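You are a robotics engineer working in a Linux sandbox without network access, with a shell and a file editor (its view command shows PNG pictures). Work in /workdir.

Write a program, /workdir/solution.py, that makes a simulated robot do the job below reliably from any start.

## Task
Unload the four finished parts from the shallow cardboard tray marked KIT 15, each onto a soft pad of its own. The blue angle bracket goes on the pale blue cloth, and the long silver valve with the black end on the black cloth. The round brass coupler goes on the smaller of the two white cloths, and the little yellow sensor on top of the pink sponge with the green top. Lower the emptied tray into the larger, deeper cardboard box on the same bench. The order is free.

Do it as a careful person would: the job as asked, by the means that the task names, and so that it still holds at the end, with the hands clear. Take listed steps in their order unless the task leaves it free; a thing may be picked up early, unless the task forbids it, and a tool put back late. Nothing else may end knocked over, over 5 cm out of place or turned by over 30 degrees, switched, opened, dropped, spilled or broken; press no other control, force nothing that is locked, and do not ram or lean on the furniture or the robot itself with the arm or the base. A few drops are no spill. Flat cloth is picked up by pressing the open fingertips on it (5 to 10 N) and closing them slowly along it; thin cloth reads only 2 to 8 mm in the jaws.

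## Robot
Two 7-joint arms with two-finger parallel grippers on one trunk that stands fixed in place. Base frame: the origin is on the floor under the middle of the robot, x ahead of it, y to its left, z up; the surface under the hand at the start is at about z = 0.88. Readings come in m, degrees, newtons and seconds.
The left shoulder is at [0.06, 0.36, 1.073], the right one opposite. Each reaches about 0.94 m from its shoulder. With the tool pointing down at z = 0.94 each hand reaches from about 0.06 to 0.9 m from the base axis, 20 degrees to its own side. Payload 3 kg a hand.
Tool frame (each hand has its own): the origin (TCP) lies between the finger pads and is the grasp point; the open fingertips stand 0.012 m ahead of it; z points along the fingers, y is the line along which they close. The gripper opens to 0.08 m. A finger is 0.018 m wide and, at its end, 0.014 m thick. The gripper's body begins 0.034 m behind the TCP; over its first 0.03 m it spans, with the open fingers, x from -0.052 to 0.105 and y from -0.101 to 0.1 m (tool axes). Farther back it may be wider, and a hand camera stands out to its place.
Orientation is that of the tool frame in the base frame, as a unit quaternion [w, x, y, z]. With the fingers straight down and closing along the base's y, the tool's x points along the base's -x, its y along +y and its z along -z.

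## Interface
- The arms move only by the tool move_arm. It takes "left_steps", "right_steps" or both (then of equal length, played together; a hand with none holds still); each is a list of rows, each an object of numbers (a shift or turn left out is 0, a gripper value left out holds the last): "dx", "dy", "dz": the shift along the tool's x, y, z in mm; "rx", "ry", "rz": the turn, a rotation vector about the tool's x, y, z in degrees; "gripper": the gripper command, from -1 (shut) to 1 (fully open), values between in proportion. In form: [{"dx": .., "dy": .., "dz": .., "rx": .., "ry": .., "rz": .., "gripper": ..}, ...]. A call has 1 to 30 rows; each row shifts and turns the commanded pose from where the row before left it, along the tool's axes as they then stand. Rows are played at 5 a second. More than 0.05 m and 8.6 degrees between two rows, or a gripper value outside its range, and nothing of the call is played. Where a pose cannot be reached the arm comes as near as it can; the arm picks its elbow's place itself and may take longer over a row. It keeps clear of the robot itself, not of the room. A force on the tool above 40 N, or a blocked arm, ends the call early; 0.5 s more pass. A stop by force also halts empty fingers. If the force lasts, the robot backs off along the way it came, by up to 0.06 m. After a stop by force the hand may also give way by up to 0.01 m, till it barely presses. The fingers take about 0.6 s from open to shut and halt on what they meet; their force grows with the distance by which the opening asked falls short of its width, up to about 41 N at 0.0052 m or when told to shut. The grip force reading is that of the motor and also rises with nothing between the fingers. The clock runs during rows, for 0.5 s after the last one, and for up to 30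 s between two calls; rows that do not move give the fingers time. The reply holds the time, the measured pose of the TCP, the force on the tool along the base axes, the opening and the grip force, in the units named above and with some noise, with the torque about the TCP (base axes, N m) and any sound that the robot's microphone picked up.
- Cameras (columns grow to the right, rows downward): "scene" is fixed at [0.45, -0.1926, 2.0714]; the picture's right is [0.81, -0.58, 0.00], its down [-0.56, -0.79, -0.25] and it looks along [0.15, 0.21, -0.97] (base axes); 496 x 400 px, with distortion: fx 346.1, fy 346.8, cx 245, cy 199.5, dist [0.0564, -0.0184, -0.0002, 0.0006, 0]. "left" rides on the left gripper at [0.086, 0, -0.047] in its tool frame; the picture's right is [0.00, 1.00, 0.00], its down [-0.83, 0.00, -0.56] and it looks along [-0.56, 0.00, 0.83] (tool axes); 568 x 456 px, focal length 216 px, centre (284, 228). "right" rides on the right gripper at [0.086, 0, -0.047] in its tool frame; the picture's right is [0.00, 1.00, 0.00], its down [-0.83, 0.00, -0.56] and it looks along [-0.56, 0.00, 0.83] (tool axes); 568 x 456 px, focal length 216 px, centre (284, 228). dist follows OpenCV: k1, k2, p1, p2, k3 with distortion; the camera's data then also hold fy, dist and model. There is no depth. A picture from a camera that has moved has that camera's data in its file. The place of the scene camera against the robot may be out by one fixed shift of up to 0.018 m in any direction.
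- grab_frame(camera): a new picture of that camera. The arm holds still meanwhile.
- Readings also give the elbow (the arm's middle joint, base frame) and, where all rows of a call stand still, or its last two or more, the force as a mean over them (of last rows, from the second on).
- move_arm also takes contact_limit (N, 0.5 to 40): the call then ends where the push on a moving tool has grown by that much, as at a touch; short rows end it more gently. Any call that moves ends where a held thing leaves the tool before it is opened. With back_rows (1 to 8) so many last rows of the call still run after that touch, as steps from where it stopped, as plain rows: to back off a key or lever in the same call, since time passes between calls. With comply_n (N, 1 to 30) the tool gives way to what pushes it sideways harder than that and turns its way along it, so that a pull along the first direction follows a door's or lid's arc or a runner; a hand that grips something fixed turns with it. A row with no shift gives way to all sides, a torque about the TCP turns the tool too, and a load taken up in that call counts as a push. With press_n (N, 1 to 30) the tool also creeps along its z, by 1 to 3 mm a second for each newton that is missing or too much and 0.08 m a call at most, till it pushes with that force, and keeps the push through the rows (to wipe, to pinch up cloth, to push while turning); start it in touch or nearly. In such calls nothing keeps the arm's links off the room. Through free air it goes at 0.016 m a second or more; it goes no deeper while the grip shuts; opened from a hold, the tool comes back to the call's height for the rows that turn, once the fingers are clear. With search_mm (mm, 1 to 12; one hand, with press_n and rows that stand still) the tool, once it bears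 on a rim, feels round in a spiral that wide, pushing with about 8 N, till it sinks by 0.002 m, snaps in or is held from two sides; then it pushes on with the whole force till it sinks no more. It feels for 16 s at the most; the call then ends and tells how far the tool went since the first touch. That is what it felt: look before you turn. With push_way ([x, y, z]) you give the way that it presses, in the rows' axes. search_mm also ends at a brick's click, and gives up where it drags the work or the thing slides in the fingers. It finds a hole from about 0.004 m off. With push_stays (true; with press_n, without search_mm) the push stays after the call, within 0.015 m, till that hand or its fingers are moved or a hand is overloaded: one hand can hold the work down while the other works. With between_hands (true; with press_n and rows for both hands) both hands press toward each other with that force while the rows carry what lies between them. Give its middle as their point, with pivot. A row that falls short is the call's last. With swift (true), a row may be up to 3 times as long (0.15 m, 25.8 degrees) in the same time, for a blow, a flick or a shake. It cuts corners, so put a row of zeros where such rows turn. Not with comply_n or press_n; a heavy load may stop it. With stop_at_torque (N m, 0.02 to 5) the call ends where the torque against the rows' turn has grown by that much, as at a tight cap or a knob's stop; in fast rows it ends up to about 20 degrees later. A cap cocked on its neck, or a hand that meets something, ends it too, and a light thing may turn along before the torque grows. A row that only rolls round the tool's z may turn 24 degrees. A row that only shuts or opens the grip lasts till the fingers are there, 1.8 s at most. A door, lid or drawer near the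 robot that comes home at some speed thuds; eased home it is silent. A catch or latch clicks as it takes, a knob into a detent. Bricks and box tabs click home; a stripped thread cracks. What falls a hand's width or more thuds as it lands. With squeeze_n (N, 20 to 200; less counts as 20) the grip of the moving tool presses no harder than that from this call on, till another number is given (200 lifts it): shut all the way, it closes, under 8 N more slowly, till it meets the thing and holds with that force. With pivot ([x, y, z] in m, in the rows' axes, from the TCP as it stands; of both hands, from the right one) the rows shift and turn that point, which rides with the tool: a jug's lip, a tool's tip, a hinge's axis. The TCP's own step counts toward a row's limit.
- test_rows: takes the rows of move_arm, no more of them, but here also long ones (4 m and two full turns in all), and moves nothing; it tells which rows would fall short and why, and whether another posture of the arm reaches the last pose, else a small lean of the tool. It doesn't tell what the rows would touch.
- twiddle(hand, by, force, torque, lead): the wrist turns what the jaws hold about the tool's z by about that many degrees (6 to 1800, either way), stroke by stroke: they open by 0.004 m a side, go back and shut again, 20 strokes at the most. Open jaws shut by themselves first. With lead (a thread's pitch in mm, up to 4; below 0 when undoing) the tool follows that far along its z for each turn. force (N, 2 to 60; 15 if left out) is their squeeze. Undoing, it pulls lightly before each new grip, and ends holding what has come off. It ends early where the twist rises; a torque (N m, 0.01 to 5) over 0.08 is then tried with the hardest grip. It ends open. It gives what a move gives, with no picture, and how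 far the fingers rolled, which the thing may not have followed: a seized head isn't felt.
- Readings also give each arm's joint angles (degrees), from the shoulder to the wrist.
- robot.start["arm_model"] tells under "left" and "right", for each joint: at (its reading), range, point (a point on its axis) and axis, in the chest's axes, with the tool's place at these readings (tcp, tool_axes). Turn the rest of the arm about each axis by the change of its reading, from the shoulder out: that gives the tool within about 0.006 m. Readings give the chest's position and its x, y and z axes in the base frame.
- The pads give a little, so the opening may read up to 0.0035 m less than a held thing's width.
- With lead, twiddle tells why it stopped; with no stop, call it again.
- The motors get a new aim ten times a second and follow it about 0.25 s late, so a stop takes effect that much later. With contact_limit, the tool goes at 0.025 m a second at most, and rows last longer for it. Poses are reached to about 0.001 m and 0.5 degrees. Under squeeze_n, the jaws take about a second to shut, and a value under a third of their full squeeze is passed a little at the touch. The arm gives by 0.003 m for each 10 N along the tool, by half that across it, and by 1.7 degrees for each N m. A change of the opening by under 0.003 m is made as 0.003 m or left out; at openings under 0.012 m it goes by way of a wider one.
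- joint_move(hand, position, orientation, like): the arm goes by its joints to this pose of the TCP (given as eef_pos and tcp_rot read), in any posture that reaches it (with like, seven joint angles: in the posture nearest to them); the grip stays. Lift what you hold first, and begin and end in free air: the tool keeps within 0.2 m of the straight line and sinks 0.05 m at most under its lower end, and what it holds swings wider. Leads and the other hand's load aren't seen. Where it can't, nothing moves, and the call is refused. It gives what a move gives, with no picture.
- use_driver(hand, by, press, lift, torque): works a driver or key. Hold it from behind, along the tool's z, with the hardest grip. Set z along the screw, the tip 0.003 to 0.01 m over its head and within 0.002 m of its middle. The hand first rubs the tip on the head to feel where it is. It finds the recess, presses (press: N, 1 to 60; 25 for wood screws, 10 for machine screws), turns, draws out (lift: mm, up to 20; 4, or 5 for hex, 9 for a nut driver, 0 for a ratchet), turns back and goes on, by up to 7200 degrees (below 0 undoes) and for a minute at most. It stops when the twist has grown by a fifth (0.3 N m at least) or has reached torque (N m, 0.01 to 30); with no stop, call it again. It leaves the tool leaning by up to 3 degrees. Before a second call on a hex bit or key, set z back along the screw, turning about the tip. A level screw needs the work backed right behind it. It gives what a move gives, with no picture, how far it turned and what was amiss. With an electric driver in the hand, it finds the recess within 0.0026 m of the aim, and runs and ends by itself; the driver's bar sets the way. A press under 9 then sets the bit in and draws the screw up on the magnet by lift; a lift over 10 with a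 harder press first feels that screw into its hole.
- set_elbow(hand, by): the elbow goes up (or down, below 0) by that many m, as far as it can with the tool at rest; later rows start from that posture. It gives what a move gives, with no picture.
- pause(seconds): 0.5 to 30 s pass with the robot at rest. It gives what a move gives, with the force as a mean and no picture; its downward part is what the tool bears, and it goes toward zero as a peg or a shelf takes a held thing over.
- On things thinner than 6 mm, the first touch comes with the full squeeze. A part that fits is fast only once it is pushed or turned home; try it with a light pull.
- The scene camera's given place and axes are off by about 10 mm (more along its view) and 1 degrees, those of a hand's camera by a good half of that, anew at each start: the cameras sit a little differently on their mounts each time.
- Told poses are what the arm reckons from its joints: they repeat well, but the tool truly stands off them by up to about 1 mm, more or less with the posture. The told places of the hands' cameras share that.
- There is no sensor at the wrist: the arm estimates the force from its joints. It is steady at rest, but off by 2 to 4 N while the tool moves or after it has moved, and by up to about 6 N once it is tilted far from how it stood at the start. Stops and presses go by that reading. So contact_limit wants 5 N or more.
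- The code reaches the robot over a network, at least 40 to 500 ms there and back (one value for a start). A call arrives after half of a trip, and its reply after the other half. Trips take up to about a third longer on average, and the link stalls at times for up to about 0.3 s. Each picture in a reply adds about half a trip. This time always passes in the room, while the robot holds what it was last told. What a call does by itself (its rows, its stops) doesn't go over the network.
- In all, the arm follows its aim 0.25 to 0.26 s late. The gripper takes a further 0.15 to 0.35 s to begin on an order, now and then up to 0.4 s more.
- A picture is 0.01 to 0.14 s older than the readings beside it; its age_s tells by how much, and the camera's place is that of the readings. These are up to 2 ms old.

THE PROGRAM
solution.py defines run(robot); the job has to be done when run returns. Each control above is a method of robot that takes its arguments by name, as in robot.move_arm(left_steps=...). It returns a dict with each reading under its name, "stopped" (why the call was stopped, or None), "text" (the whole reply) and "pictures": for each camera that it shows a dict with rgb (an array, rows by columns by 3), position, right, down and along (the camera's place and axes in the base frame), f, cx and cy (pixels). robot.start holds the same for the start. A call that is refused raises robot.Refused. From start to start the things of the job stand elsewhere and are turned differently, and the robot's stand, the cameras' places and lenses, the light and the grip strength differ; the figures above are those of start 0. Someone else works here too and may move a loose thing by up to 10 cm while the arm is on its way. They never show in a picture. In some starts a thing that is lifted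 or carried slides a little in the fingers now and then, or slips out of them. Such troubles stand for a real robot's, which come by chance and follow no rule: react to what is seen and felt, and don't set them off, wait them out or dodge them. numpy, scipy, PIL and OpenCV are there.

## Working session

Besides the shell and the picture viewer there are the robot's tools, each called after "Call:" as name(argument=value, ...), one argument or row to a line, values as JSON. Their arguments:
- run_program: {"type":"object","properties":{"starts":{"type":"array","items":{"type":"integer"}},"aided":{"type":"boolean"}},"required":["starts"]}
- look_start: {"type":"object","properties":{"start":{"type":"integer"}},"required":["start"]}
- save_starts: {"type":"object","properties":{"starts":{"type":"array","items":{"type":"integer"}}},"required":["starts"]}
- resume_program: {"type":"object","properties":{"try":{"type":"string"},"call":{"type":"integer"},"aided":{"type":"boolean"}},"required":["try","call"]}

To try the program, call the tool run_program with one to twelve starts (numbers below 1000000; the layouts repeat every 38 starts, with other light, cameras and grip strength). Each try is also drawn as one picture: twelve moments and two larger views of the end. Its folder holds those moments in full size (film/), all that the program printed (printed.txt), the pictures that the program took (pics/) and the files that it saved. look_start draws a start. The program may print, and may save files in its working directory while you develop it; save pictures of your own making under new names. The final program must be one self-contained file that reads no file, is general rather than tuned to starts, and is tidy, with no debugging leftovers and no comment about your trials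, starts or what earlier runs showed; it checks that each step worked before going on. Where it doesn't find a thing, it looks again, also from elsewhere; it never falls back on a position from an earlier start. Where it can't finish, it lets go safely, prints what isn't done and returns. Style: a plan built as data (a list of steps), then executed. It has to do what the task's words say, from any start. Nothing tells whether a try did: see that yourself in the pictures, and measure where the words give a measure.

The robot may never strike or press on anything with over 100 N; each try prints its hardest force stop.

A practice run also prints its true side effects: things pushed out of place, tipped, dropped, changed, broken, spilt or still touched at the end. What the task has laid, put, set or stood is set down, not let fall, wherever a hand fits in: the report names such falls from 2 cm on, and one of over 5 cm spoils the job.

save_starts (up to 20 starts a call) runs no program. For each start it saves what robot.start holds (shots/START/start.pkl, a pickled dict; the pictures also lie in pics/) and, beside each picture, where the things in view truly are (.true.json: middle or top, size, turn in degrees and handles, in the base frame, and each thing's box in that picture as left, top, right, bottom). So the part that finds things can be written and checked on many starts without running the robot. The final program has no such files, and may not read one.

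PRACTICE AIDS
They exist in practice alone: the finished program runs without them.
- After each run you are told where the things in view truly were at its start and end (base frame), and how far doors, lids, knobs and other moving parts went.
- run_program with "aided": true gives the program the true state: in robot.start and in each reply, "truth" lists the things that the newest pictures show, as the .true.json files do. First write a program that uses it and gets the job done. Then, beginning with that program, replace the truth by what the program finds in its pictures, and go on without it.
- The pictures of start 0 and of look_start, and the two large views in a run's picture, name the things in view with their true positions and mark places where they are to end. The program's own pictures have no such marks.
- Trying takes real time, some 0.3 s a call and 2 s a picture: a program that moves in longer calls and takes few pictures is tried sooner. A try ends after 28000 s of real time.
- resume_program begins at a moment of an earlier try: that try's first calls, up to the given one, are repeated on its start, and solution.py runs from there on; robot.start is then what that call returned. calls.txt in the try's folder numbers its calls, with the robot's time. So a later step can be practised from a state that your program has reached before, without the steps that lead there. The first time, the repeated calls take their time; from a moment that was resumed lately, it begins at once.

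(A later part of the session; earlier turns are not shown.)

```bash
cd /workdir; cat dev/p3.py dev/p4.py
```

```text
# -------------------------------------------------------------------------------------------- arms

DOWN = np.diag([-1.0, 1.0, -1.0])
FULL_OPENING = 0.08
SWIVELS = np.radians([0, -30, 30])


class Trouble(Exception):
    """A step did not go as intended."""


def hand_spheres(opening):
    """Spheres (x, y, z, radius) that cover a hand, in its tool frame."""
    rows = []
    for sign, x in product((-1, 1), (-0.008, 0, 0.008)):
        rows.append((x, sign * (opening / 2 + 0.002), 0.011, 0.001))
        for z in np.linspace(0.011, -0.034, 10):
            rows.append((x, sign * (opening / 2 + np.interp(z, (-0.026, -0.006), (0.025, 0.0135))), z, 0.001))
    rows += [(x, y, -0.046, 0.012) for x in (-0.009, 0.009) for y in np.linspace(-0.09, 0.09, 16)]
    rows += [(0, y, z, 0.031) for y in np.linspace(-0.075, 0.075, 5) for z in (-0.07, -0.095)]
    rows += [(-0.036, y, z, 0.018) for y in (-0.008, 0.008) for z in (-0.062, -0.08)]
    rows += [(0.087, 0, -0.058, 0.024), (0.052, 0, -0.072, 0.014)]
    rows += [(x, y, -0.13, 0.03) for x in (-0.012, 0.012) for y in (-0.06, 0.06)]
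    return np.array(rows)


class Arm:
    """One arm: its kinematics, its latest readings and its basic moves."""

    def __init__(self, robot, side):
        self.robot, self.side, self.camera = robot, side, Camera()
        self.outward, self.hold = (1 if side == 'left' else -1), None
        model = robot.start['arm_model'][side]
        chest = frame(np.array(robot.start['chest axes']).T, robot.start['chest position'])
        self.points = apply(chest, np.array(model['point']))
        self.axes = unit(np.array(model['axis']) @ chest[:3, :3].T)
        self.zero = np.radians(model['at'])
        self.low, self.high = np.radians(model['range']).T
        self.tool = chest @ frame(Rotation.from_matrix(np.array(model['tool_axes']).T).as_matrix(), model['tcp'])
        self.shoulder, bend, elbow, wrist = self.points[[1, 2, 3, 5]]
        across = -self.outward * self.axes[5]
        spheres = ([(1, self.shoulder + k * (bend - self.shoulder), 0.07) for k in (0, 0.35, 0.7)]
                   + [(2, elbow + k * self.axes[3], 0.072) for k in (-0.06, 0, 0.06)]
                   + [(4, elbow + k * (wrist - elbow), 0.06) for k in (0.15, 0.3, 0.45)]
                   + [(4, elbow + k * (wrist - elbow) + 0.075 * across, 0.05) for k in (0.55, 0.7, 0.85, 1)]
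                   + [(5, wrist + k * across, 0.055) for k in (0.025, -0.022)]
                   + [(5, self.tool[:3, 3] - k * self.tool[:3, 2], 0.048) for k in (0.125, 0.165, 0.205, 0.245)])
        self.owners, self.centres, self.radii = map(np.array, zip(*spheres))
        self.read(robot.start)

    def read(self, reply):
        w, x, y, z = reply[f'{self.side}_tcp_rot']
        self.pose = frame(Rotation.from_quat([x, y, z, w]).as_matrix(), reply[f'{self.side}_eef_pos'])
        self.joints = np.radians(reply[f'{self.side}_joint angles'])
        self.opening = reply[f'{self.side}_opening']
        self.stopped = reply['stopped']

    def links(self, joints):
        pose, poses = np.eye(4), []
        for k, (axis, point) in enumerate(zip(self.axes, self.points)):
            rotation = turn(axis, joints[..., k] - self.zero[k])
            pose = pose @ frame(rotation, point - rotation @ point)
            poses.append(pose)
        return np.stack(poses, -3)

    def tool_at(self, joints):
        return self.links(joints)[..., 6, :, :] @ self.tool

    def spheres_at(self, joints):
        links = self.links(joints)[..., self.owners, :, :]
        return np.einsum('...ij,...j->...i', links[..., :3, :3], self.centres) + links[..., :3, 3]

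    def first_guess(self, goals, swivels):
        """Elbow-up postures that face the goals, with the third joint at the given swivels."""
        joints = np.tile(np.radians([0, 20, 0, 90, 0, 75, 0]), (len(goals), 1))
        offset = goals[:, :3, 3] - self.shoulder
        joints[:, 0] = np.arctan2(offset[:, 1], offset[:, 0]) * self.axes[0, 2] - 0.6 * swivels
        joints[:, 2] = swivels
        left = np.linalg.inv(self.tool_at(joints)) @ goals
        roll = np.arctan2(left[:, 1, 0] - left[:, 0, 1], left[:, 0, 0] + left[:, 1, 1])
        joints[:, 6] = roll * np.sign(self.axes[6] @ self.tool[:3, 2])
        return joints

    def solve(self, goals, joints, steps=14):
        """Postures for the goals, with the third joint kept as given; also which of them are usable."""
        joints, free = joints.copy(), [0, 1, 3, 4, 5, 6]
        middle = (self.low[6] + self.high[6]) / 2
        for _ in range(steps):
            links = self.links(joints)
            tool = links[:, 6] @ self.tool
            axes = np.einsum('nkij,kj->nki', links[..., :3, :3], self.axes)
            points = np.einsum('nkij,kj->nki', links[..., :3, :3], self.points) + links[..., :3, 3]
            jacobian = np.concatenate([np.cross(axes, tool[:, None, :3, 3] - points), 0.3 * axes], -1)[:, free]
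            miss = np.c_[goals[:, :3, 3] - tool[:, :3, 3], 0.15 * np.cross(tool[:, :3, :3], goals[:, :3, :3], axis=1).sum(2)]
            step = np.linalg.solve(jacobian @ jacobian.transpose(0, 2, 1) + 5e-5 * np.eye(6), jacobian @ miss[..., None])[..., 0]
            joints[:, free] += step / np.maximum(1, np.abs(step).max(1, keepdims=True) / 0.5)
        joints[:, 6] = (joints[:, 6] - middle + np.pi) % (2 * np.pi) + middle - np.pi
        inside = np.minimum(joints - self.low, self.high - joints).min(1) > np.radians(6)
        return joints, inside & (np.linalg.norm(miss, axis=1) < 0.001) & (joints[:, 3] > np.radians(37))

    def strain(self, joints):
        """A cost for postures that are nearly stretched, near a joint's stop or swivelled."""
        degrees = np.degrees(joints)
        room = np.degrees(np.minimum(joints - self.low, self.high - joints)).min(1)
        return (shortfall(degrees[:, 3] - 32, 25) + shortfall(room, 20) + shortfall(np.abs(degrees[:, 5]), 25)
                + 0.3 * (degrees[:, 2] / 30) ** 2)

    def rows_to(self, goal, count):
        """Equal rows that lead from the present pose to the goal along a straight line."""
        step = (goal[:3, 3] - self.pose[:3, 3]) / count
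        spin = Rotation.from_matrix(self.pose[:3, :3].T @ goal[:3, :3]).as_rotvec() / count
        shifts = [step @ self.pose[:3, :3] @ Rotation.from_rotvec(k * spin).as_matrix() for k in range(count)]
        return [dict(zip(('dx', 'dy', 'dz', 'rx', 'ry', 'rz'), np.r_[1000 * shift, np.degrees(spin)].tolist()))
                for shift in shifts]

    def play(self, rows, **options):
        for first in range(0, len(rows), 30):
            self.read(self.robot.move_arm(**{f'{self.side}_steps': rows[first:first + 30]}, **options))
            if self.stopped:
                break

    def line(self, goal, speed=0.08, **options):
        """Move straight to the goal. Tells whether the move ran to its end."""
        distance, angle = gap(self.pose, goal)
        self.play(self.rows_to(goal, int(max(distance / (speed / 5), np.degrees(angle) / 5)) + 1), **options)
        return not self.stopped and gap(self.pose, goal)[0] < 0.008

    def swing(self, joints):
        """Move by the joints to a posture."""
        goal = self.tool_at(joints)
        x, y, z, w = Rotation.from_matrix(goal[:3, :3]).as_quat().tolist()
        try:
            self.read(self.robot.joint_move(hand=self.side, position=goal[:3, 3].tolist(), orientation=[w, x, y, z],
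                                            like=np.degrees(joints).tolist()))
        except self.robot.Refused as refusal:
            raise Trouble(f'the {self.side} arm refused a move: {refusal}') from None
        if self.stopped or gap(self.pose, goal)[0] > 0.01:
            raise Trouble(f'the {self.side} arm did not arrive: {self.stopped}')

    def set_fingers(self, opening, **options):
        self.play([{'gripper': float(np.clip(2 * opening / FULL_OPENING - 1, -1, 1))}], **options)

    def look(self):
        return View(self.robot.grab_frame(camera=self.side)['pictures'][self.side], self.camera, self.opening)


# ---------------------------------------------------------------------------------------- planning

# Where a thing may be gripped, in its own frame: the block, a point, the closing direction, the width (mm).
Site = namedtuple('Site', 'block point axis width')
SITES = {
    'bracket': [Site(1, (0, 22.5, 30), Y, 5), Site(0, (0, -10, 2.5), Z, 5), Site(1, (0, 22.5, 20), X, 60)],
    'valve': [Site(0, (-2, 0, 14), Y, 26), Site(0, (-2, 0, 15), Z, 30)],
    'coupler': [Site(1, (0, 0, 29), turn(Z, a) @ X, 25) for a in np.radians(range(0, 180, 15))],
    'sensor': [Site(0, (-6, 0, 11), Y, 26), Site(0, (-6, 0, 11), Z, 22)],
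    'tray': [Site(1, (0, -88, 35), Y, 4), Site(2, (0, 88, 35), Y, 4),
             Site(3, (-118, 0, 35), X, 4), Site(4, (118, 0, 35), X, 4)],
}
# How high a thing is carried; depths of the TCP under its top and plays of the open fingers, each with a cost;
# how far past the expected touch it is lowered; the squeeze (N).
Handling = namedtuple('Handling', 'rise depths plays overshoot squeeze')
PART = Handling(0.065, ((0.009, 0), (0.003, 0.3)), ((0.011, 0), (0.007, 0.4)), 0.01, 200)
HANDLING = dict.fromkeys(SITES, PART) | {'tray': Handling(0.12, ((0.006, 0),), ((0.007, 0),), 0, 200)}
LEANS = np.radians([0, 10, 18, 25, 32, 40, 50, -10, -20, -30, -40])
FURNITURE_MARGIN = 0.01
HAND_HULL = np.array([(0, -0.06, -0.06), (0, 0.06, -0.06), (0.06, 0, -0.06), (0, 0, -0.02)])

# A grip, a set-down or a viewpoint: the tool's pose, and the posture at which the way down to it begins.
Stance = namedtuple('Stance', 'cost arm pose above')
# What a hand holds or is about to hold: the thing's pose in the tool frame, how it lay, its width, the opening around it.
Hold = namedtuple('Hold', 'name inside rest width opening')


def cost_of(stance):
    return stance.cost if stance else np.inf


def nearest_rest(shape, pose):
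    return max(shape.rests, key=lambda rest: rest[2] @ pose[2, :3])


def load_spheres(hold):
    """Points along the edges of a held thing, in the tool frame, as spheres without size."""
    shape = SHAPES[hold.name]
    points = np.r_[shape.corners, np.concatenate([solid.edges()[::2, 0] for solid in shape.solids])]
    return np.c_[apply(hold.inside, points), np.zeros(len(points))]


class Room:
    """The bench, the given things on it and the other arm, for measuring clearances."""

    def __init__(self, things, other_arm=None):
        self.blocks = [(pose, block, FURNITURE_MARGIN if name == 'mixer' else 0)
                       for name, pose in things.items() for block in SHAPES[name].blocks if 'cloth' not in name]
        self.other = other_arm and np.r_[other_arm.spheres_at(other_arm.joints), apply(other_arm.pose, HAND_HULL)]

    def clearance(self, centres, radii):
        """For each set of spheres, the least distance to anything."""
        least = centres[..., 2] - BENCH
        low, high = centres.reshape(-1, 3).min(0), centres.reshape(-1, 3).max(0)
        for pose, block, margin in self.blocks:
            corners = apply(pose, block.corners)
            if np.maximum(corners.min(0) - high, low - corners.max(0)).max() < 0.12:
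                outside = np.abs((centres - pose[:3, 3]) @ pose[:3, :3] - block.centre) - block.half
                distance = np.linalg.norm(np.maximum(outside, 0), axis=-1) + np.minimum(outside.max(-1), 0)
                least = np.minimum(least, distance - margin)
        return (least - radii).min(-1)

    def tool_clearance(self, poses, spheres):
        return self.clearance(apply(poses, spheres[:, :3]), spheres[:, 3])

    def arm_clearance(self, arm, joints):
        centres = arm.spheres_at(joints)
        least = self.clearance(centres, arm.radii)
        if self.other is not None:
            mine = np.concatenate([centres, apply(arm.tool_at(joints), HAND_HULL)], -2)
            least = np.minimum(least, np.linalg.norm(mine[..., None, :] - self.other, axis=-1).min((-1, -2)) - 0.15)
        return least

    def hides(self, eye, points):
        return np.min([crossings(eye, points, pose, block) for pose, block, _ in self.blocks], 0) < 1


def best_stance(arm, room, poses, costs, hand, rise=0, load=None, swivels=SWIVELS):
    """The cheapest of the tool poses that the arm can reach, coming straight down from rise above it."""
    near = np.linalg.norm(poses[:, :3, 3] - 0.207 * poses[:, :3, 2] - arm.shoulder, axis=1) < 0.81
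    index, swivels = np.tile(np.flatnonzero(near), len(swivels)), np.repeat(swivels, near.sum())
    if len(index):
        low, reached = arm.solve(poses[index], arm.first_guess(poses[index], swivels))
        index, low = index[reached], low[reached]
    if not len(index):
        return None
    above, reached = arm.solve(raised(poses[index], rise), low, 8)
    free = np.minimum(room.arm_clearance(arm, low), room.arm_clearance(arm, above))
    totals = costs[index] + 3 * shortfall(free, 0.04) + arm.strain(above) + 0.04 * np.abs(above - arm.joints).sum(1)
    totals[~reached | (free < 0.003) | (np.abs(above - low).max(1) > 0.7)] = np.inf
    best, heights = None, np.linspace(0, rise, 6)[:, None] * Z
    for k in totals.argsort():
        if totals[k] >= cost_of(best):
            break
        way = frame(position=heights) @ poses[index[k]]
        clear = room.tool_clearance(way, hand).min()
        if load is not None:
            clear = min(clear, room.tool_clearance(raised(way, 0.008), load).min())
        total = totals[k] + 3 * shortfall(clear, 0.007)
        if clear > 0.001 and total < cost_of(best):
            best = Stance(total, arm, poses[index[k]], above[k])
    return best


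def grips(arm, room, name, pose):
    """The best ways for an arm to grip a thing as it lies, for each lean of the tool: stance and hold."""
    shape, handling, groups = SHAPES[name], HANDLING[name], {}
    bottom = apply(pose, shape.corners)[:, 2].min()
    for number, site in enumerate(SITES[name]):
        axis = pose[:3, :3] @ site.axis
        if abs(axis[2]) > 0.45:
            continue
        x, y, _ = apply(pose, np.array([site.point]) / 1000)[0]
        top = apply(pose, shape.blocks[site.block].corners)[:, 2].max()
        for sign, lean, (depth, cost) in product((1, -1), LEANS, handling.depths):
            along = unit(axis[2] * axis - Z)
            rotation = np.c_[np.cross(sign * axis, along), sign * axis, along] @ turn(Y, lean)
            kind = (lean, site.width, sign) if name != 'tray' else (lean, site.width, sign, number)
            groups.setdefault(kind, []).append((frame(rotation, (x, y, max(top - depth, bottom + 0.0185))),
                                                cost + (lean / 0.6) ** 2 + site.width / 60))
    options = []
    for (_, width, *_), rows in groups.items():
        poses, costs = map(np.array, zip(*rows))
        best = None, None
        for play, penalty in handling.plays:
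            if costs.min() + penalty < cost_of(best[0]):
                opening = min(width / 1000 + 2 * play, FULL_OPENING)
                stance = best_stance(arm, room, poses, costs + penalty, hand_spheres(opening), handling.rise)
                if cost_of(stance) < cost_of(best[0]):
                    inside = np.linalg.inv(stance.pose) @ pose
                    best = stance, Hold(name, inside, nearest_rest(shape, pose), width / 1000, opening)
        options += [best] if best[0] else []
    return sorted(options, key=lambda option: option[0].cost)


def landings_on_pad(hold, pad_name, pad):
    """Poses for a held part on its pad, with costs that favour the pad's middle."""
    shape, pad_shape, poses, costs = SHAPES[hold.name], SHAPES[pad_name], [], []
    shifts = [(0, 0)] + [r * np.array([np.cos(a), np.sin(a)])
                         for r in (0.015, 0.03, 0.045) for a in np.radians([140, 180, 220])]
    for yaw, shift in product(heading(pad) + np.radians(range(0, 360, 15)), shifts):
        pose = shape.lying(turn(Z, yaw) @ hold.rest, *(pad[:2, 3] + shift), BENCH + pad_shape.high[2])
        border = (pad_shape.high - np.abs(apply(np.linalg.inv(pad) @ pose, shape.corners)))[:, :2].min()
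        if border > 0 and np.hypot(*shift) < 0.45 * pad_shape.high[:2].min():
            poses.append(pose)
            costs.append((np.hypot(*shift) / 0.03) ** 2 + 1.5 * shortfall(border, 0.015))
    return poses, costs


def landings_in_box(hold, box):
    """Poses for the tray in the box. The far edge goes down first, so that the hand's body stays above the rim."""
    gripped = np.linalg.inv(hold.inside)[:3, 3]
    side = np.eye(3)[np.abs(gripped[:2]).argmax()] * np.sign(gripped)
    poses, costs = [], []
    for yaw, tilt, back, aside in product((0, np.pi), np.radians([3, 4, 5, 6, 8]), (0.008, 0.012, 0.016), (0, -0.01, 0.01)):
        level = box[:3, :3] @ turn(Z, yaw)
        x, y, _ = box[:3, 3] + level @ (aside * np.cross(Z, side) - back * side)
        poses.append(SHAPES['tray'].lying(level @ turn(np.cross(side, Z), tilt), x, y, BENCH + SHEET))
        costs.append((2 * gripped @ side * tilt / 0.025) ** 2 + (aside / 0.02) ** 2 + ((back - 0.012) / 0.01) ** 2)
    return poses, costs


def landings_aside(hold, things, near):
    """Poses for a held thing on bare bench, with costs that favour the given place."""
    shape = SHAPES[hold.name]
    spots = bench_spots(things['mixer'], 0.03)
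    spots = spots[is_bare(things, spots, shape.radius + 0.02, hold.name)]
    distances = np.linalg.norm(spots[:, :2] - near[:2], axis=1)
    rows = [(shape.lying(turn(Z, yaw) @ hold.rest, *spots[k, :2], BENCH), 10 * distances[k])
            for k in distances.argsort()[:120:5] for yaw in np.radians(range(0, 360, 30))]
    return [pose for pose, _ in rows], [cost for _, cost in rows]


def set_down(arm, room, hold, landings):
    poses, costs = landings
    return best_stance(arm, room, np.reshape(poses, (-1, 4, 4)) @ np.linalg.inv(hold.inside), np.array(costs),
                       hand_spheres(hold.opening), HANDLING[hold.name].rise, load_spheres(hold))


def bench_spots(mixer, spacing):
    """A grid of points over the stretch of bench where the job lies."""
    x, y = np.mgrid[-0.36:0.3:spacing, -0.12:1.11:spacing].reshape(2, -1)
    return apply(mixer, np.c_[x, y, np.zeros_like(x)])


def is_bare(things, points, margin, *ignored):
    """Which points on the bench lie more than the margin from the footprints of the things, and from its edges."""
    local = apply(np.linalg.inv(things['mixer']), points)
    bare = (local[:, 0] > margin - 0.4) & (local[:, 0] < 0.32 - margin) & (local[:, 1] < 1.15 - margin)
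    for name, pose in things.items():
        if name not in ignored:
            shape = SHAPES[name]
            outside = np.abs(apply(np.linalg.inv(pose), points) - shape.middle) - (shape.high - shape.middle)
            bare &= np.linalg.norm(np.maximum(outside, 0), axis=1) > margin
    return bare


def best_pull(arm, things, cargo):
    """A way to slide the tray, with its cargo, by one wall toward the robot: cost, grip, hold and end pose."""
    tray, best = things['tray'], (np.inf, None, None, None)
    around = Room({name: pose for name, pose in things.items() if name not in ('tray', *cargo)})
    rim = apply(tray, SHAPES['tray'].edges[0][:, 0]) * (1, 1, 0) + BENCH * Z
    remoteness = lambda shift: np.linalg.norm((tray[:3, 3] + shift - BETWEEN_ARMS)[:2])
    for grip, hold in grips(arm, Room(things), 'tray', tray):
        normal = unit(grip.pose[:3, 1] * (1, 1, 0))
        shifts = [turn(Z, a) @ normal * length for a in np.radians([-35, -18, 0, 18, 35])
                  for length in np.arange(-0.21, 0.22, 0.03)]
        for shift in sorted(shifts, key=remoteness):
            cost = 0.3 * grip.cost + 20 * remoteness(shift)
            if cost >= best[0] or remoteness(shift) > remoteness(0) - 0.04:
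                break
            swept = (rim + np.linspace(0.3, 1, 5)[:, None, None] * shift).reshape(-1, 3)
            end = frame(position=shift) @ grip.pose
            if (is_bare(things, swept, 0.012, 'tray', *cargo).all()
                    and best_stance(arm, around, end[None], np.zeros(1), hand_spheres(hold.opening), PART.rise)):
                best = cost, grip, hold, end
    return best


def spheres_in_flight(arm):
    """The hand and what it holds."""
    hand = hand_spheres(arm.opening)
    return np.r_[hand, load_spheres(arm.hold)] if arm.hold else hand


def viewpoint(arm, room, point, height, earlier=()):
    """A stance from which the arm's camera sees a point from about that height, and not from an earlier place."""
    poses, costs = [], []
    for yaw, slant, scale in product(np.radians(range(0, 360, 30)), np.radians([8, 20, 32, 42]), (1, 1.3, 1.7)):
        rotation = turn(Z, yaw) @ DOWN
        eye = point + scale * height * (Z + np.tan(slant) * rotation[:, 0])
        if not room.hides(eye, point[None])[0]:
            poses.append(frame(rotation, eye - rotation @ NOMINAL_MOUNT[:3, 3]))
            costs.append(slant ** 2 + 2 * (scale - 1) + 2 * sum(shortfall(np.linalg.norm(eye - e), 0.15) for e in earlier))
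    return best_stance(arm, room, np.reshape(poses, (-1, 4, 4)), np.array(costs), spheres_in_flight(arm) + (0, 0, 0, 0.025))


def parking_place(arm, room):
    """A stance high up and far out on the arm's own side."""
    places = list(product((0.36, 0.44, 0.52), (0.5, 0.44, 0.38, 0.32, 0.26, 0.2)))
    poses = np.array([frame(DOWN, (x, y * arm.outward, BENCH + 0.33)) for x, y in places])
    return best_stance(arm, room, poses, np.array([4 * x - 12 * y for x, y in places]),
                       hand_spheres(FULL_OPENING) + (0, 0, 0, 0.03))


def route(arm, room, goal):
    """Postures that lead to the goal by straight joint moves, clear of everything and no higher than need be."""
    spheres, start = spheres_in_flight(arm), arm.joints

    def clearances(joints):
        return np.c_[room.arm_clearance(arm, joints), room.tool_clearance(arm.tool_at(joints), spheres)]

    needed = np.minimum(clearances(np.array([start, goal])).min(0) - 0.003, 0.018)

    def is_clear(one, other):
        count = int(np.abs(other - one).sum() / 0.1) + 3
        return (clearances(np.linspace(one, other, count)) > needed).all()

    if is_clear(start, goal):
        return [goal]
    random = np.random.default_rng(0)
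    shares = random.choice([0, 0.25, 0.5, 0.75, 1], 400)
    shifts = random.uniform((-1, -1, 0), 1, (400, 3)) * np.linspace(0.04, 0.32, 400)[:, None]
    seeds = start + shares[:, None] * (goal - start)
    vias, reached = arm.solve(frame(position=shifts) @ arm.tool_at(seeds), seeds)
    vias = vias[reached & (np.abs(vias - seeds).max(1) < 1.5)]
    vias = vias[(clearances(vias) > 0.02).all(1)] if len(vias) else vias
    places, ends = arm.tool_at(vias)[:, :3, 3], arm.tool_at(np.array([start, goal]))[:, :3, 3]
    detours = np.linalg.norm(places[:, None] - ends, axis=2).sum(1) + places[:, 2]
    outbound, inbound = [], []
    for via in vias[detours.argsort()]:
        leaves, arrives = is_clear(start, via), is_clear(via, goal)
        if leaves and arrives:
            return [via, goal]
        pairs = [(via, other) for other in inbound[-4:] if leaves] + [(other, via) for other in outbound[-4:] if arrives]
        for first, second in pairs:
            if is_clear(first, second):
                return [first, second, goal]
        outbound += [via] * int(leaves)
        inbound += [via] * int(arrives)
    raise Trouble(f'the {arm.side} arm has no clear way')
```

```bash
cd /workdir; cat dev/p5.py dev/p6.py
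```

```text
# ----------------------------------------------------------------------------------- what lies where

PARTS = ('bracket', 'valve', 'coupler', 'sensor')
# Each of these is looked for after the ones before it, which hide it or look like it.
SEARCH_ORDER = ('box', 'tray', 'blue cloth', 'black cloth', 'large white cloth', 'small white cloth', 'sponge') + PARTS
LOOK_ALIKES = {'tray': ('box',), 'box': ('tray',), 'small white cloth': ('large white cloth',)}
GOOD_MATCH, FAIR_MATCH, ENOUGH_SEEN = 0.62, 0.4, 0.25


class Bench:
    """The poses of the things, as last seen. Those that have gone from there are doubtful until seen again."""

    def __init__(self):
        self.things, self.doubtful = {}, set()

    def knows(self, name):
        return name in self.things and name not in self.doubtful

    def without(self, *names):
        return {name: pose for name, pose in self.things.items() if name not in names}

    def blocks(self, name):
        """What may hide the named thing."""
        return [(pose, block) for other, pose in self.without(name, *self.doubtful).items()
                if 'cloth' not in other for block in SHAPES[other].blocks]

    def middle(self, name):
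        return apply(self.things[name], SHAPES[name].middle[None])[0]

    def covers(self, name, point, border=0):
        """Whether the point lies over the named thing, at least the border in from its edges."""
        if name not in self.things:
            return False
        return (np.abs(apply(np.linalg.inv(self.things[name]), point[None])[0]) < SHAPES[name].high - border)[:2].all()

    def settled(self, name, pose):
        """The pose brought to rest on what lies under it."""
        shape, floor = SHAPES[name], BENCH
        middle = apply(pose, shape.middle[None])[0]
        for support in ('box', 'tray', 'sponge') if name in PARTS else ('box',) if name == 'tray' else ():
            if self.covers(support, middle):
                floor = self.things[support][2, 3] + (SHAPES[support].high[2] if support == 'sponge' else SHEET)
        rest = nearest_rest(shape, pose)
        spin = pose[:3, :3] @ rest.T
        yaw = np.arctan2(spin[1, 0] - spin[0, 1], spin[0, 0] + spin[1, 1])
        return shape.lying(turn(Z, yaw) @ rest, *middle[:2], floor)

    def candidates(self, name, views):
        """First guesses for a thing: where it was, then what the pictures suggest nearby, in each way it can lie."""
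        shape, anchor = SHAPES[name], name if name in self.things or name not in PARTS else 'tray'
        if name in self.things:
            yield [self.things[name]]
        if anchor in self.things:
            area = self.middle(anchor)[:2, None] + (-0.26, 0.26)
        else:
            spots = bench_spots(self.things['mixer'], 0.03)
            area = np.c_[spots.min(0), spots.max(0)][:2]
        taken = [(self.things[other], SHAPES[other]) for other in ('mixer', *LOOK_ALIKES.get(name, ()))
                 if self.knows(other) and not (name in self.things and self.covers(other, self.middle(name)))]
        for rest in shape.rests:
            yield [self.settled(name, pose) for pose in guesses(views, shape, rest, area, BENCH, 3, taken)]

    def locate(self, name, views):
        """Find a thing in the views. Tells whether it was seen."""
        shape, others, best = SHAPES[name], self.blocks(name), Sighting(None, 0, 0)
        reaches = (9, 5, 3) if name in PARTS else (14, 9, 5, 3)
        for poses in self.candidates(name, views):
            for pose in poses:
                sighting = fit(views, shape, pose, others, reaches)
                if sighting.seen > ENOUGH_SEEN and sighting.match > best.match + 0.03:
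                    best = sighting
            if best.match > GOOD_MATCH:
                break
        if best.match > FAIR_MATCH:
            self.things[name] = best.pose
            self.doubtful.discard(name)
        return best.match > FAIR_MATCH

    def update(self, view, wanted=(), held=None):
        """Bring the wanted things, and those that the view shows well, up to date."""
        eye = view.pose()[:3, 3]
        for name in SEARCH_ORDER:
            if name in self.things and name != held:
                offset = eye - self.middle(name)
                close = np.linalg.norm(offset) < 0.3 + SHAPES[name].radius and unit(offset)[2] > 0.6
                if name in wanted or close and judge([view], SHAPES[name], self.things[name], self.blocks(name)).seen > 0.6:
                    if not self.locate(name, [view]):
                        self.doubtful.add(name)

    def holds(self, step):
        """Whether the step's thing is known to lie on, or in, its goal."""
        if not (self.knows(step.thing) and self.knows(step.goal)):
            return False
        border = 0.085 if step.thing == 'tray' else 0.4 * SHAPES[step.goal].high[:2].min()
        return self.covers(step.goal, self.middle(step.thing), border)

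    def cargo(self):
        return [name for name in PARTS if name in self.things and self.covers('tray', self.middle(name))]


# ----------------------------------------------------------------------------------------- the job

Step = namedtuple('Step', 'thing goal')
PLAN = [
    Step('bracket', 'blue cloth'),
    Step('valve', 'black cloth'),
    Step('coupler', 'small white cloth'),
    Step('sensor', 'sponge'),
    Step('tray', 'box'),
]
ATTEMPTS, ROUNDS = 5, 3
AWKWARD = 5.5
TOUCH, BUMP = 6, 9


class Job:
    """Carries out the steps of the plan, checking each move by sight and by feel."""

    def __init__(self, robot):
        self.robot, self.bench = robot, Bench()
        self.arms = [Arm(robot, side) for side in ('left', 'right')]
        self.parking = {}

    # Moving about

    def other(self, arm):
        return self.arms[arm is self.arms[0]]

    def room(self, arm, alone=False):
        things = self.bench.without(arm.hold and arm.hold.name)
        return Room(things, None if alone else self.other(arm))

    def travel(self, arm, posture):
        if np.abs(posture - arm.joints).max() > np.radians(3):
            for joints in route(arm, self.room(arm), posture):
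                arm.swing(joints)

    def park(self, arm):
        if arm not in self.parking:
            self.parking[arm] = parking_place(arm, Room({'mixer': self.bench.things['mixer']}))
        if not self.parking[arm]:
            raise Trouble(f'there is no place to park the {arm.side} arm')
        self.travel(arm, self.parking[arm].above)

    def approach(self, stance):
        self.park(self.other(stance.arm))
        self.travel(stance.arm, stance.above)

    # Looking

    def survey(self):
        """Look all round by rolling the wrists alone, as the room is not known yet; calibrate on what is seen."""
        views = [View(self.robot.start['pictures'][arm.side], arm.camera, arm.opening) for arm in self.arms]
        for angles in ((-100, 200, -100), (-50, 100, -50)):
            for count, angle in enumerate(angles, 1):
                rows = [{'rz': angle / 10}] * 10
                reply = self.robot.move_arm(left_steps=rows, right_steps=rows)
                for arm in self.arms:
                    arm.read(reply)
                    views += [arm.look()] if count < len(angles) else []
            for arm in self.arms:
                own = [view for view in views if view.camera is arm.camera]
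                arm.camera.balance(own)
                align_on_pads(arm.camera, own)
            self.calibrate(views)
            mixer, evidence = guess_mixer(views)
            if evidence > 8:
                break
        else:
            raise Trouble('the ink mixer, which tells where the bench stands, is not in sight')
        self.bench.things['mixer'] = mixer
        for names in (SEARCH_ORDER[:5], SEARCH_ORDER):
            for name in names:
                self.bench.locate(name, views)
            self.calibrate(views)
        self.bench.things['mixer'] = fit(views, SHAPES['mixer'], mixer, freedoms=np.eye(6)[:2]).pose
        for name in SEARCH_ORDER:
            if not self.bench.knows(name) and name != 'large white cloth':
                self.find(name, views)

    def calibrate(self, views):
        things = {name: self.bench.things[name] for name in SEARCH_ORDER[:5] if self.bench.knows(name)}
        calibrate([arm.camera for arm in self.arms], views, things, self.bench.blocks)
        self.bench.things.update(things)

    def look(self, arm, *wanted):
        view = arm.look()
        if arm.hold:
            self.check_seat(arm, view)
        self.bench.update(view, wanted, arm.hold and arm.hold.name)
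        return view

    def look_at(self, point, height, earlier=()):
        """Take a picture of a point from above; a hand that holds something does so itself."""
        arms = [arm for arm in self.arms if arm.hold] or self.arms
        eyes = [view.pose()[:3, 3] for view in earlier]
        stance = min((viewpoint(arm, self.room(arm, alone=True), point, height, eyes) for arm in arms), key=cost_of)
        if not stance:
            return None
        self.approach(stance)
        if not stance.arm.hold and stance.arm.opening < FULL_OPENING - 0.005:
            stance.arm.set_fingers(FULL_OPENING)
        return self.look(stance.arm)

    def find(self, name, earlier=()):
        """Look for a thing where it was last seen, then at the nearest stretches of bench not seen yet."""
        bench, views = self.bench, []
        spots = bench_spots(bench.things['mixer'], 0.05) + 0.02 * Z
        anchor = name if name in bench.things else 'tray' if name in PARTS and bench.knows('tray') else None
        centre = bench.middle(anchor) * (1, 1, 0) + (BENCH + 0.05) * Z if anchor else BETWEEN_ARMS
        targets = [centre] * 2 if anchor else []
        open_spots = spots[np.linalg.norm(spots - centre, axis=1).argsort()]
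        open_spots = open_spots[is_bare({'mixer': bench.things['mixer']}, open_spots, 0.02)]
        for _ in range(12):
            for view in [*earlier, *views]:
                open_spots = open_spots[~self.shows(view, open_spots)] if len(open_spots) else open_spots
            if not targets and not len(open_spots):
                break
            target, open_spots = (targets.pop(), open_spots) if targets else (open_spots[0], open_spots[1:])
            view = self.look_at(target, 0.17 + SHAPES[name].radius * 0.8, views)
            views += [view] if view else []
            if view and (bench.locate(name, views) or len(views) > 1 and bench.locate(name, [view])):
                return
        raise Trouble(f'the {name} was not found')

    def shows(self, view, points):
        """Which of the points the view shows well."""
        eye = view.pose()[:3, 3]
        in_picture = cv2.erode(view.unobstructed(), np.ones((31, 31)), borderValue=0)
        return ((sample(in_picture, view.project(points).clip(-9, 2000)) > 0.5) & (unit(eye - points)[:, 2] > 0.7)
                & ~Room(self.bench.without(*PARTS, 'sponge', *self.bench.doubtful)).hides(eye, points))

    def make_sure_of(self, *names):
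        for name in names:
            if not self.bench.knows(name):
                self.find(name)

    def check_seat(self, arm, view):
        """See how the held thing sits now: it may have slid or turned between the pads."""
        name, pose = arm.hold.name, arm.pose @ arm.hold.inside
        x, y, z = arm.pose[:3, :3].T
        freedoms = np.array([[*x, 0, 0, 0], [*z, 0, 0, 0], [0, 0, 0, *y]])
        sighting = fit([view], SHAPES[name], pose, (), (18, 10, 5, 3), freedoms)
        if sighting.match > FAIR_MATCH and sighting.seen > 0.15:
            pose = sighting.pose
            arm.hold = arm.hold._replace(inside=np.linalg.inv(arm.pose) @ pose)
        self.bench.things[name] = pose

    # Choosing

    def landings(self, hold, goal):
        if isinstance(goal, np.ndarray):
            return landings_aside(hold, self.bench.things, goal)
        if goal == 'box':
            return landings_in_box(hold, self.bench.things[goal])
        return landings_on_pad(hold, goal, self.bench.things[goal])

    def best_transfer(self, name, goal):
        """The grip with which a thing is most easily both taken up and set down at its goal: cost, grip, hold."""
        there, after = Room(self.bench.things), Room(self.bench.without(name))
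        options = [option for arm in self.arms for option in grips(arm, there, name, self.bench.things[name])]
        best = np.inf, None, None
        for grip, hold in sorted(options, key=lambda option: option[0].cost):
            if grip.cost < best[0]:
                cost = grip.cost + cost_of(set_down(grip.arm, after, hold, self.landings(hold, goal)))
                best = (cost, grip, hold) if cost < best[0] else best
        return best

    # Handling

    def take_hold(self, grip, hold):
        """Go to a grip, look once more, come down around the thing and close the fingers on it."""
        arm, name, handling = grip.arm, hold.name, HANDLING[hold.name]
        self.approach(grip)
        arm.set_fingers(hold.opening)
        self.look(arm, name)
        if not self.bench.knows(name):
            raise Trouble(f'the {name} is no longer where it was')
        pose = self.bench.things[name]
        if name == 'coupler' and hold.rest is UPRIGHT:
            pose = frame((grip.pose @ hold.inside)[:3, :3], pose[:3, 3])
        target = pose @ np.linalg.inv(hold.inside)
        distance, angle = gap(target, grip.pose)
        if distance > 0.02 or angle > 0.3 or not best_stance(arm, self.room(arm), target[None], np.zeros(1),
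                                                             hand_spheres(hold.opening), handling.rise):
            raise Trouble(f'the {name} lies differently now')
        arm.line(raised(target, 0.05))
        if arm.line(target, contact_limit=BUMP):
            arm.set_fingers(0, squeeze_n=handling.squeeze)
            arm.hold = hold._replace(inside=np.linalg.inv(arm.pose) @ pose)
            if self.has_hold(arm) and arm.opening < hold.width + 0.004:
                return arm
        arm.hold = hold
        self.release(arm)
        self.bench.doubtful.add(name)
        raise Trouble(f'the grip on the {name} failed')

    def has_hold(self, arm):
        return arm.opening > max(arm.hold.width - 0.009, 0.0004)

    def release(self, arm):
        """Open the fingers and draw the hand straight up."""
        hold, arm.hold = arm.hold, None
        arm.set_fingers(hold.opening)
        arm.line(raised(arm.pose, np.clip(BENCH + 0.16 - arm.pose[2, 3], 0, HANDLING[hold.name].rise)))

    def check_hold(self, arm):
        """If the held thing has slipped out, note where it will have fallen and give up this attempt."""
        if arm.stopped:
            arm.read(self.robot.pause(seconds=0.7))
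        if not self.has_hold(arm):
            name = arm.hold.name
            self.bench.things[name] = self.bench.settled(name, arm.pose @ arm.hold.inside)
            self.bench.doubtful.add(name)
            self.release(arm)
            raise Trouble(f'the {name} slipped out of the fingers')

    def lower(self, arm, target):
        """Lower the held thing till it rests. Tells whether it came to rest where it should."""
        overshoot = HANDLING[arm.hold.name].overshoot
        arm.line(raised(target, max(0.05, HANDLING[arm.hold.name].rise - 0.015)))
        if not arm.stopped and arm.line(raised(target, 0.008), contact_limit=BUMP):
            arm.line(raised(target, -overshoot), speed=0.01, contact_limit=TOUCH)
        touched, height = arm.stopped, arm.pose[2, 3] - target[2, 3]
        self.check_hold(arm)
        return height < 0.014 and bool(touched or not overshoot)

    def put_down(self, arm, goal):
        """Carry the held thing to its goal, make sure that the goal is still there, and set it down."""
        name, watched, fresh = arm.hold.name, [goal] * isinstance(goal, str), False
        for _ in range(2 * ATTEMPTS):
            try:
                self.make_sure_of(*watched)
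                stance = set_down(arm, self.room(arm), arm.hold, self.landings(arm.hold, goal))
                if not stance:
                    break
                distance, angle = gap(arm.pose, arm.tool_at(stance.above))
                if not fresh or distance > 0.035 or angle > 0.45:
                    self.travel(arm, stance.above)
                    self.look(arm, *watched)
                    fresh = all(map(self.bench.knows, watched))
                elif self.lower(arm, stance.pose):
                    self.bench.things[name] = self.bench.settled(name, arm.pose @ arm.hold.inside)
                    self.release(arm)
                    return
                else:
                    fresh = False
                    arm.line(raised(arm.pose, max(arm.tool_at(stance.above)[2, 3] - arm.pose[2, 3], 0)))
            except Trouble as trouble:
                if not arm.hold:
                    raise
                self.check_hold(arm)
                print(trouble)
                fresh = False
        raise Trouble(f'the {name} could not be set down')

    def let_go(self):
        """Set down on bare bench whatever a hand still holds."""
        for arm in self.arms:
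            if arm.hold:
                self.put_down(arm, arm.pose[:3, 3])

    def pull_tray(self):
        """Slide the tray nearer. Tells whether there was a way to."""
        cargo = self.bench.cargo()
        _, grip, hold, end = min((best_pull(arm, self.bench.things, cargo) for arm in self.arms), key=lambda pull: pull[0])
        if not grip:
            return False
        arm = self.take_hold(grip, hold)
        start = arm.pose
        arm.line(frame(position=end[:3, 3] - grip.pose[:3, 3]) @ start, contact_limit=20)
        for name in ('tray', *cargo):
            self.bench.things[name] = self.bench.settled(name, arm.pose @ np.linalg.inv(start) @ self.bench.things[name])
        self.release(arm)
        self.find('tray')
        return True

    def transfer(self, name, goal):
        """Move a thing to its goal; where no arm can do that in one go, bring it within better reach."""
        cost, grip, hold = self.best_transfer(name, goal)
        if cost > AWKWARD and name in ('tray', *self.bench.cargo()) and self.pull_tray():
            return
        if not grip:
            goal = (self.bench.middle(name) + self.bench.middle(goal)) * (0.15, 0, 0) + 0.7 * BETWEEN_ARMS
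            cost, grip, hold = self.best_transfer(name, goal)
        if not grip:
            self.bench.doubtful.add(name)
            raise Trouble(f'the {name} cannot be gripped as it lies')
        arm = self.take_hold(grip, hold)
        arm.line(raised(arm.pose, HANDLING[name].rise))
        self.check_hold(arm)
        self.put_down(arm, goal)
        self.look(arm, name)

    def carry_out(self, step):
        for attempt in range(ATTEMPTS + 1):
            try:
                self.let_go()
                self.make_sure_of(step.thing, step.goal)
                if self.bench.holds(step) or attempt == ATTEMPTS or step.thing == 'tray' and self.bench.cargo():
                    return
                self.transfer(*step)
            except Trouble as trouble:
                print(trouble)

    def inspect(self, step):
        """Look at a finished step once more from above."""
        if self.bench.holds(step):
            view = self.look_at(self.bench.middle(step.goal) + 0.04 * Z, 0.1 + SHAPES[step.goal].radius * 0.8)
            if view:
                self.bench.update(view, step)

    def withdraw(self):
        self.let_go()
        for arm in self.arms:
            self.park(arm)


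def run(robot):
    job = Job(robot)
    try:
        job.survey()
        for _ in range(ROUNDS):
            for step in PLAN:
                job.carry_out(step)
            for step in reversed(PLAN):
                job.inspect(step)
            if all(map(job.bench.holds, PLAN)):
                break
    except Trouble as trouble:
        print(trouble)
    if 'mixer' in job.bench.things:
        try:
            job.withdraw()
        except Trouble as trouble:
            print(trouble)
    for step in PLAN:
        print(f'{"done" if job.bench.holds(step) else "NOT done"}: {step.thing} to the {step.goal}')
```

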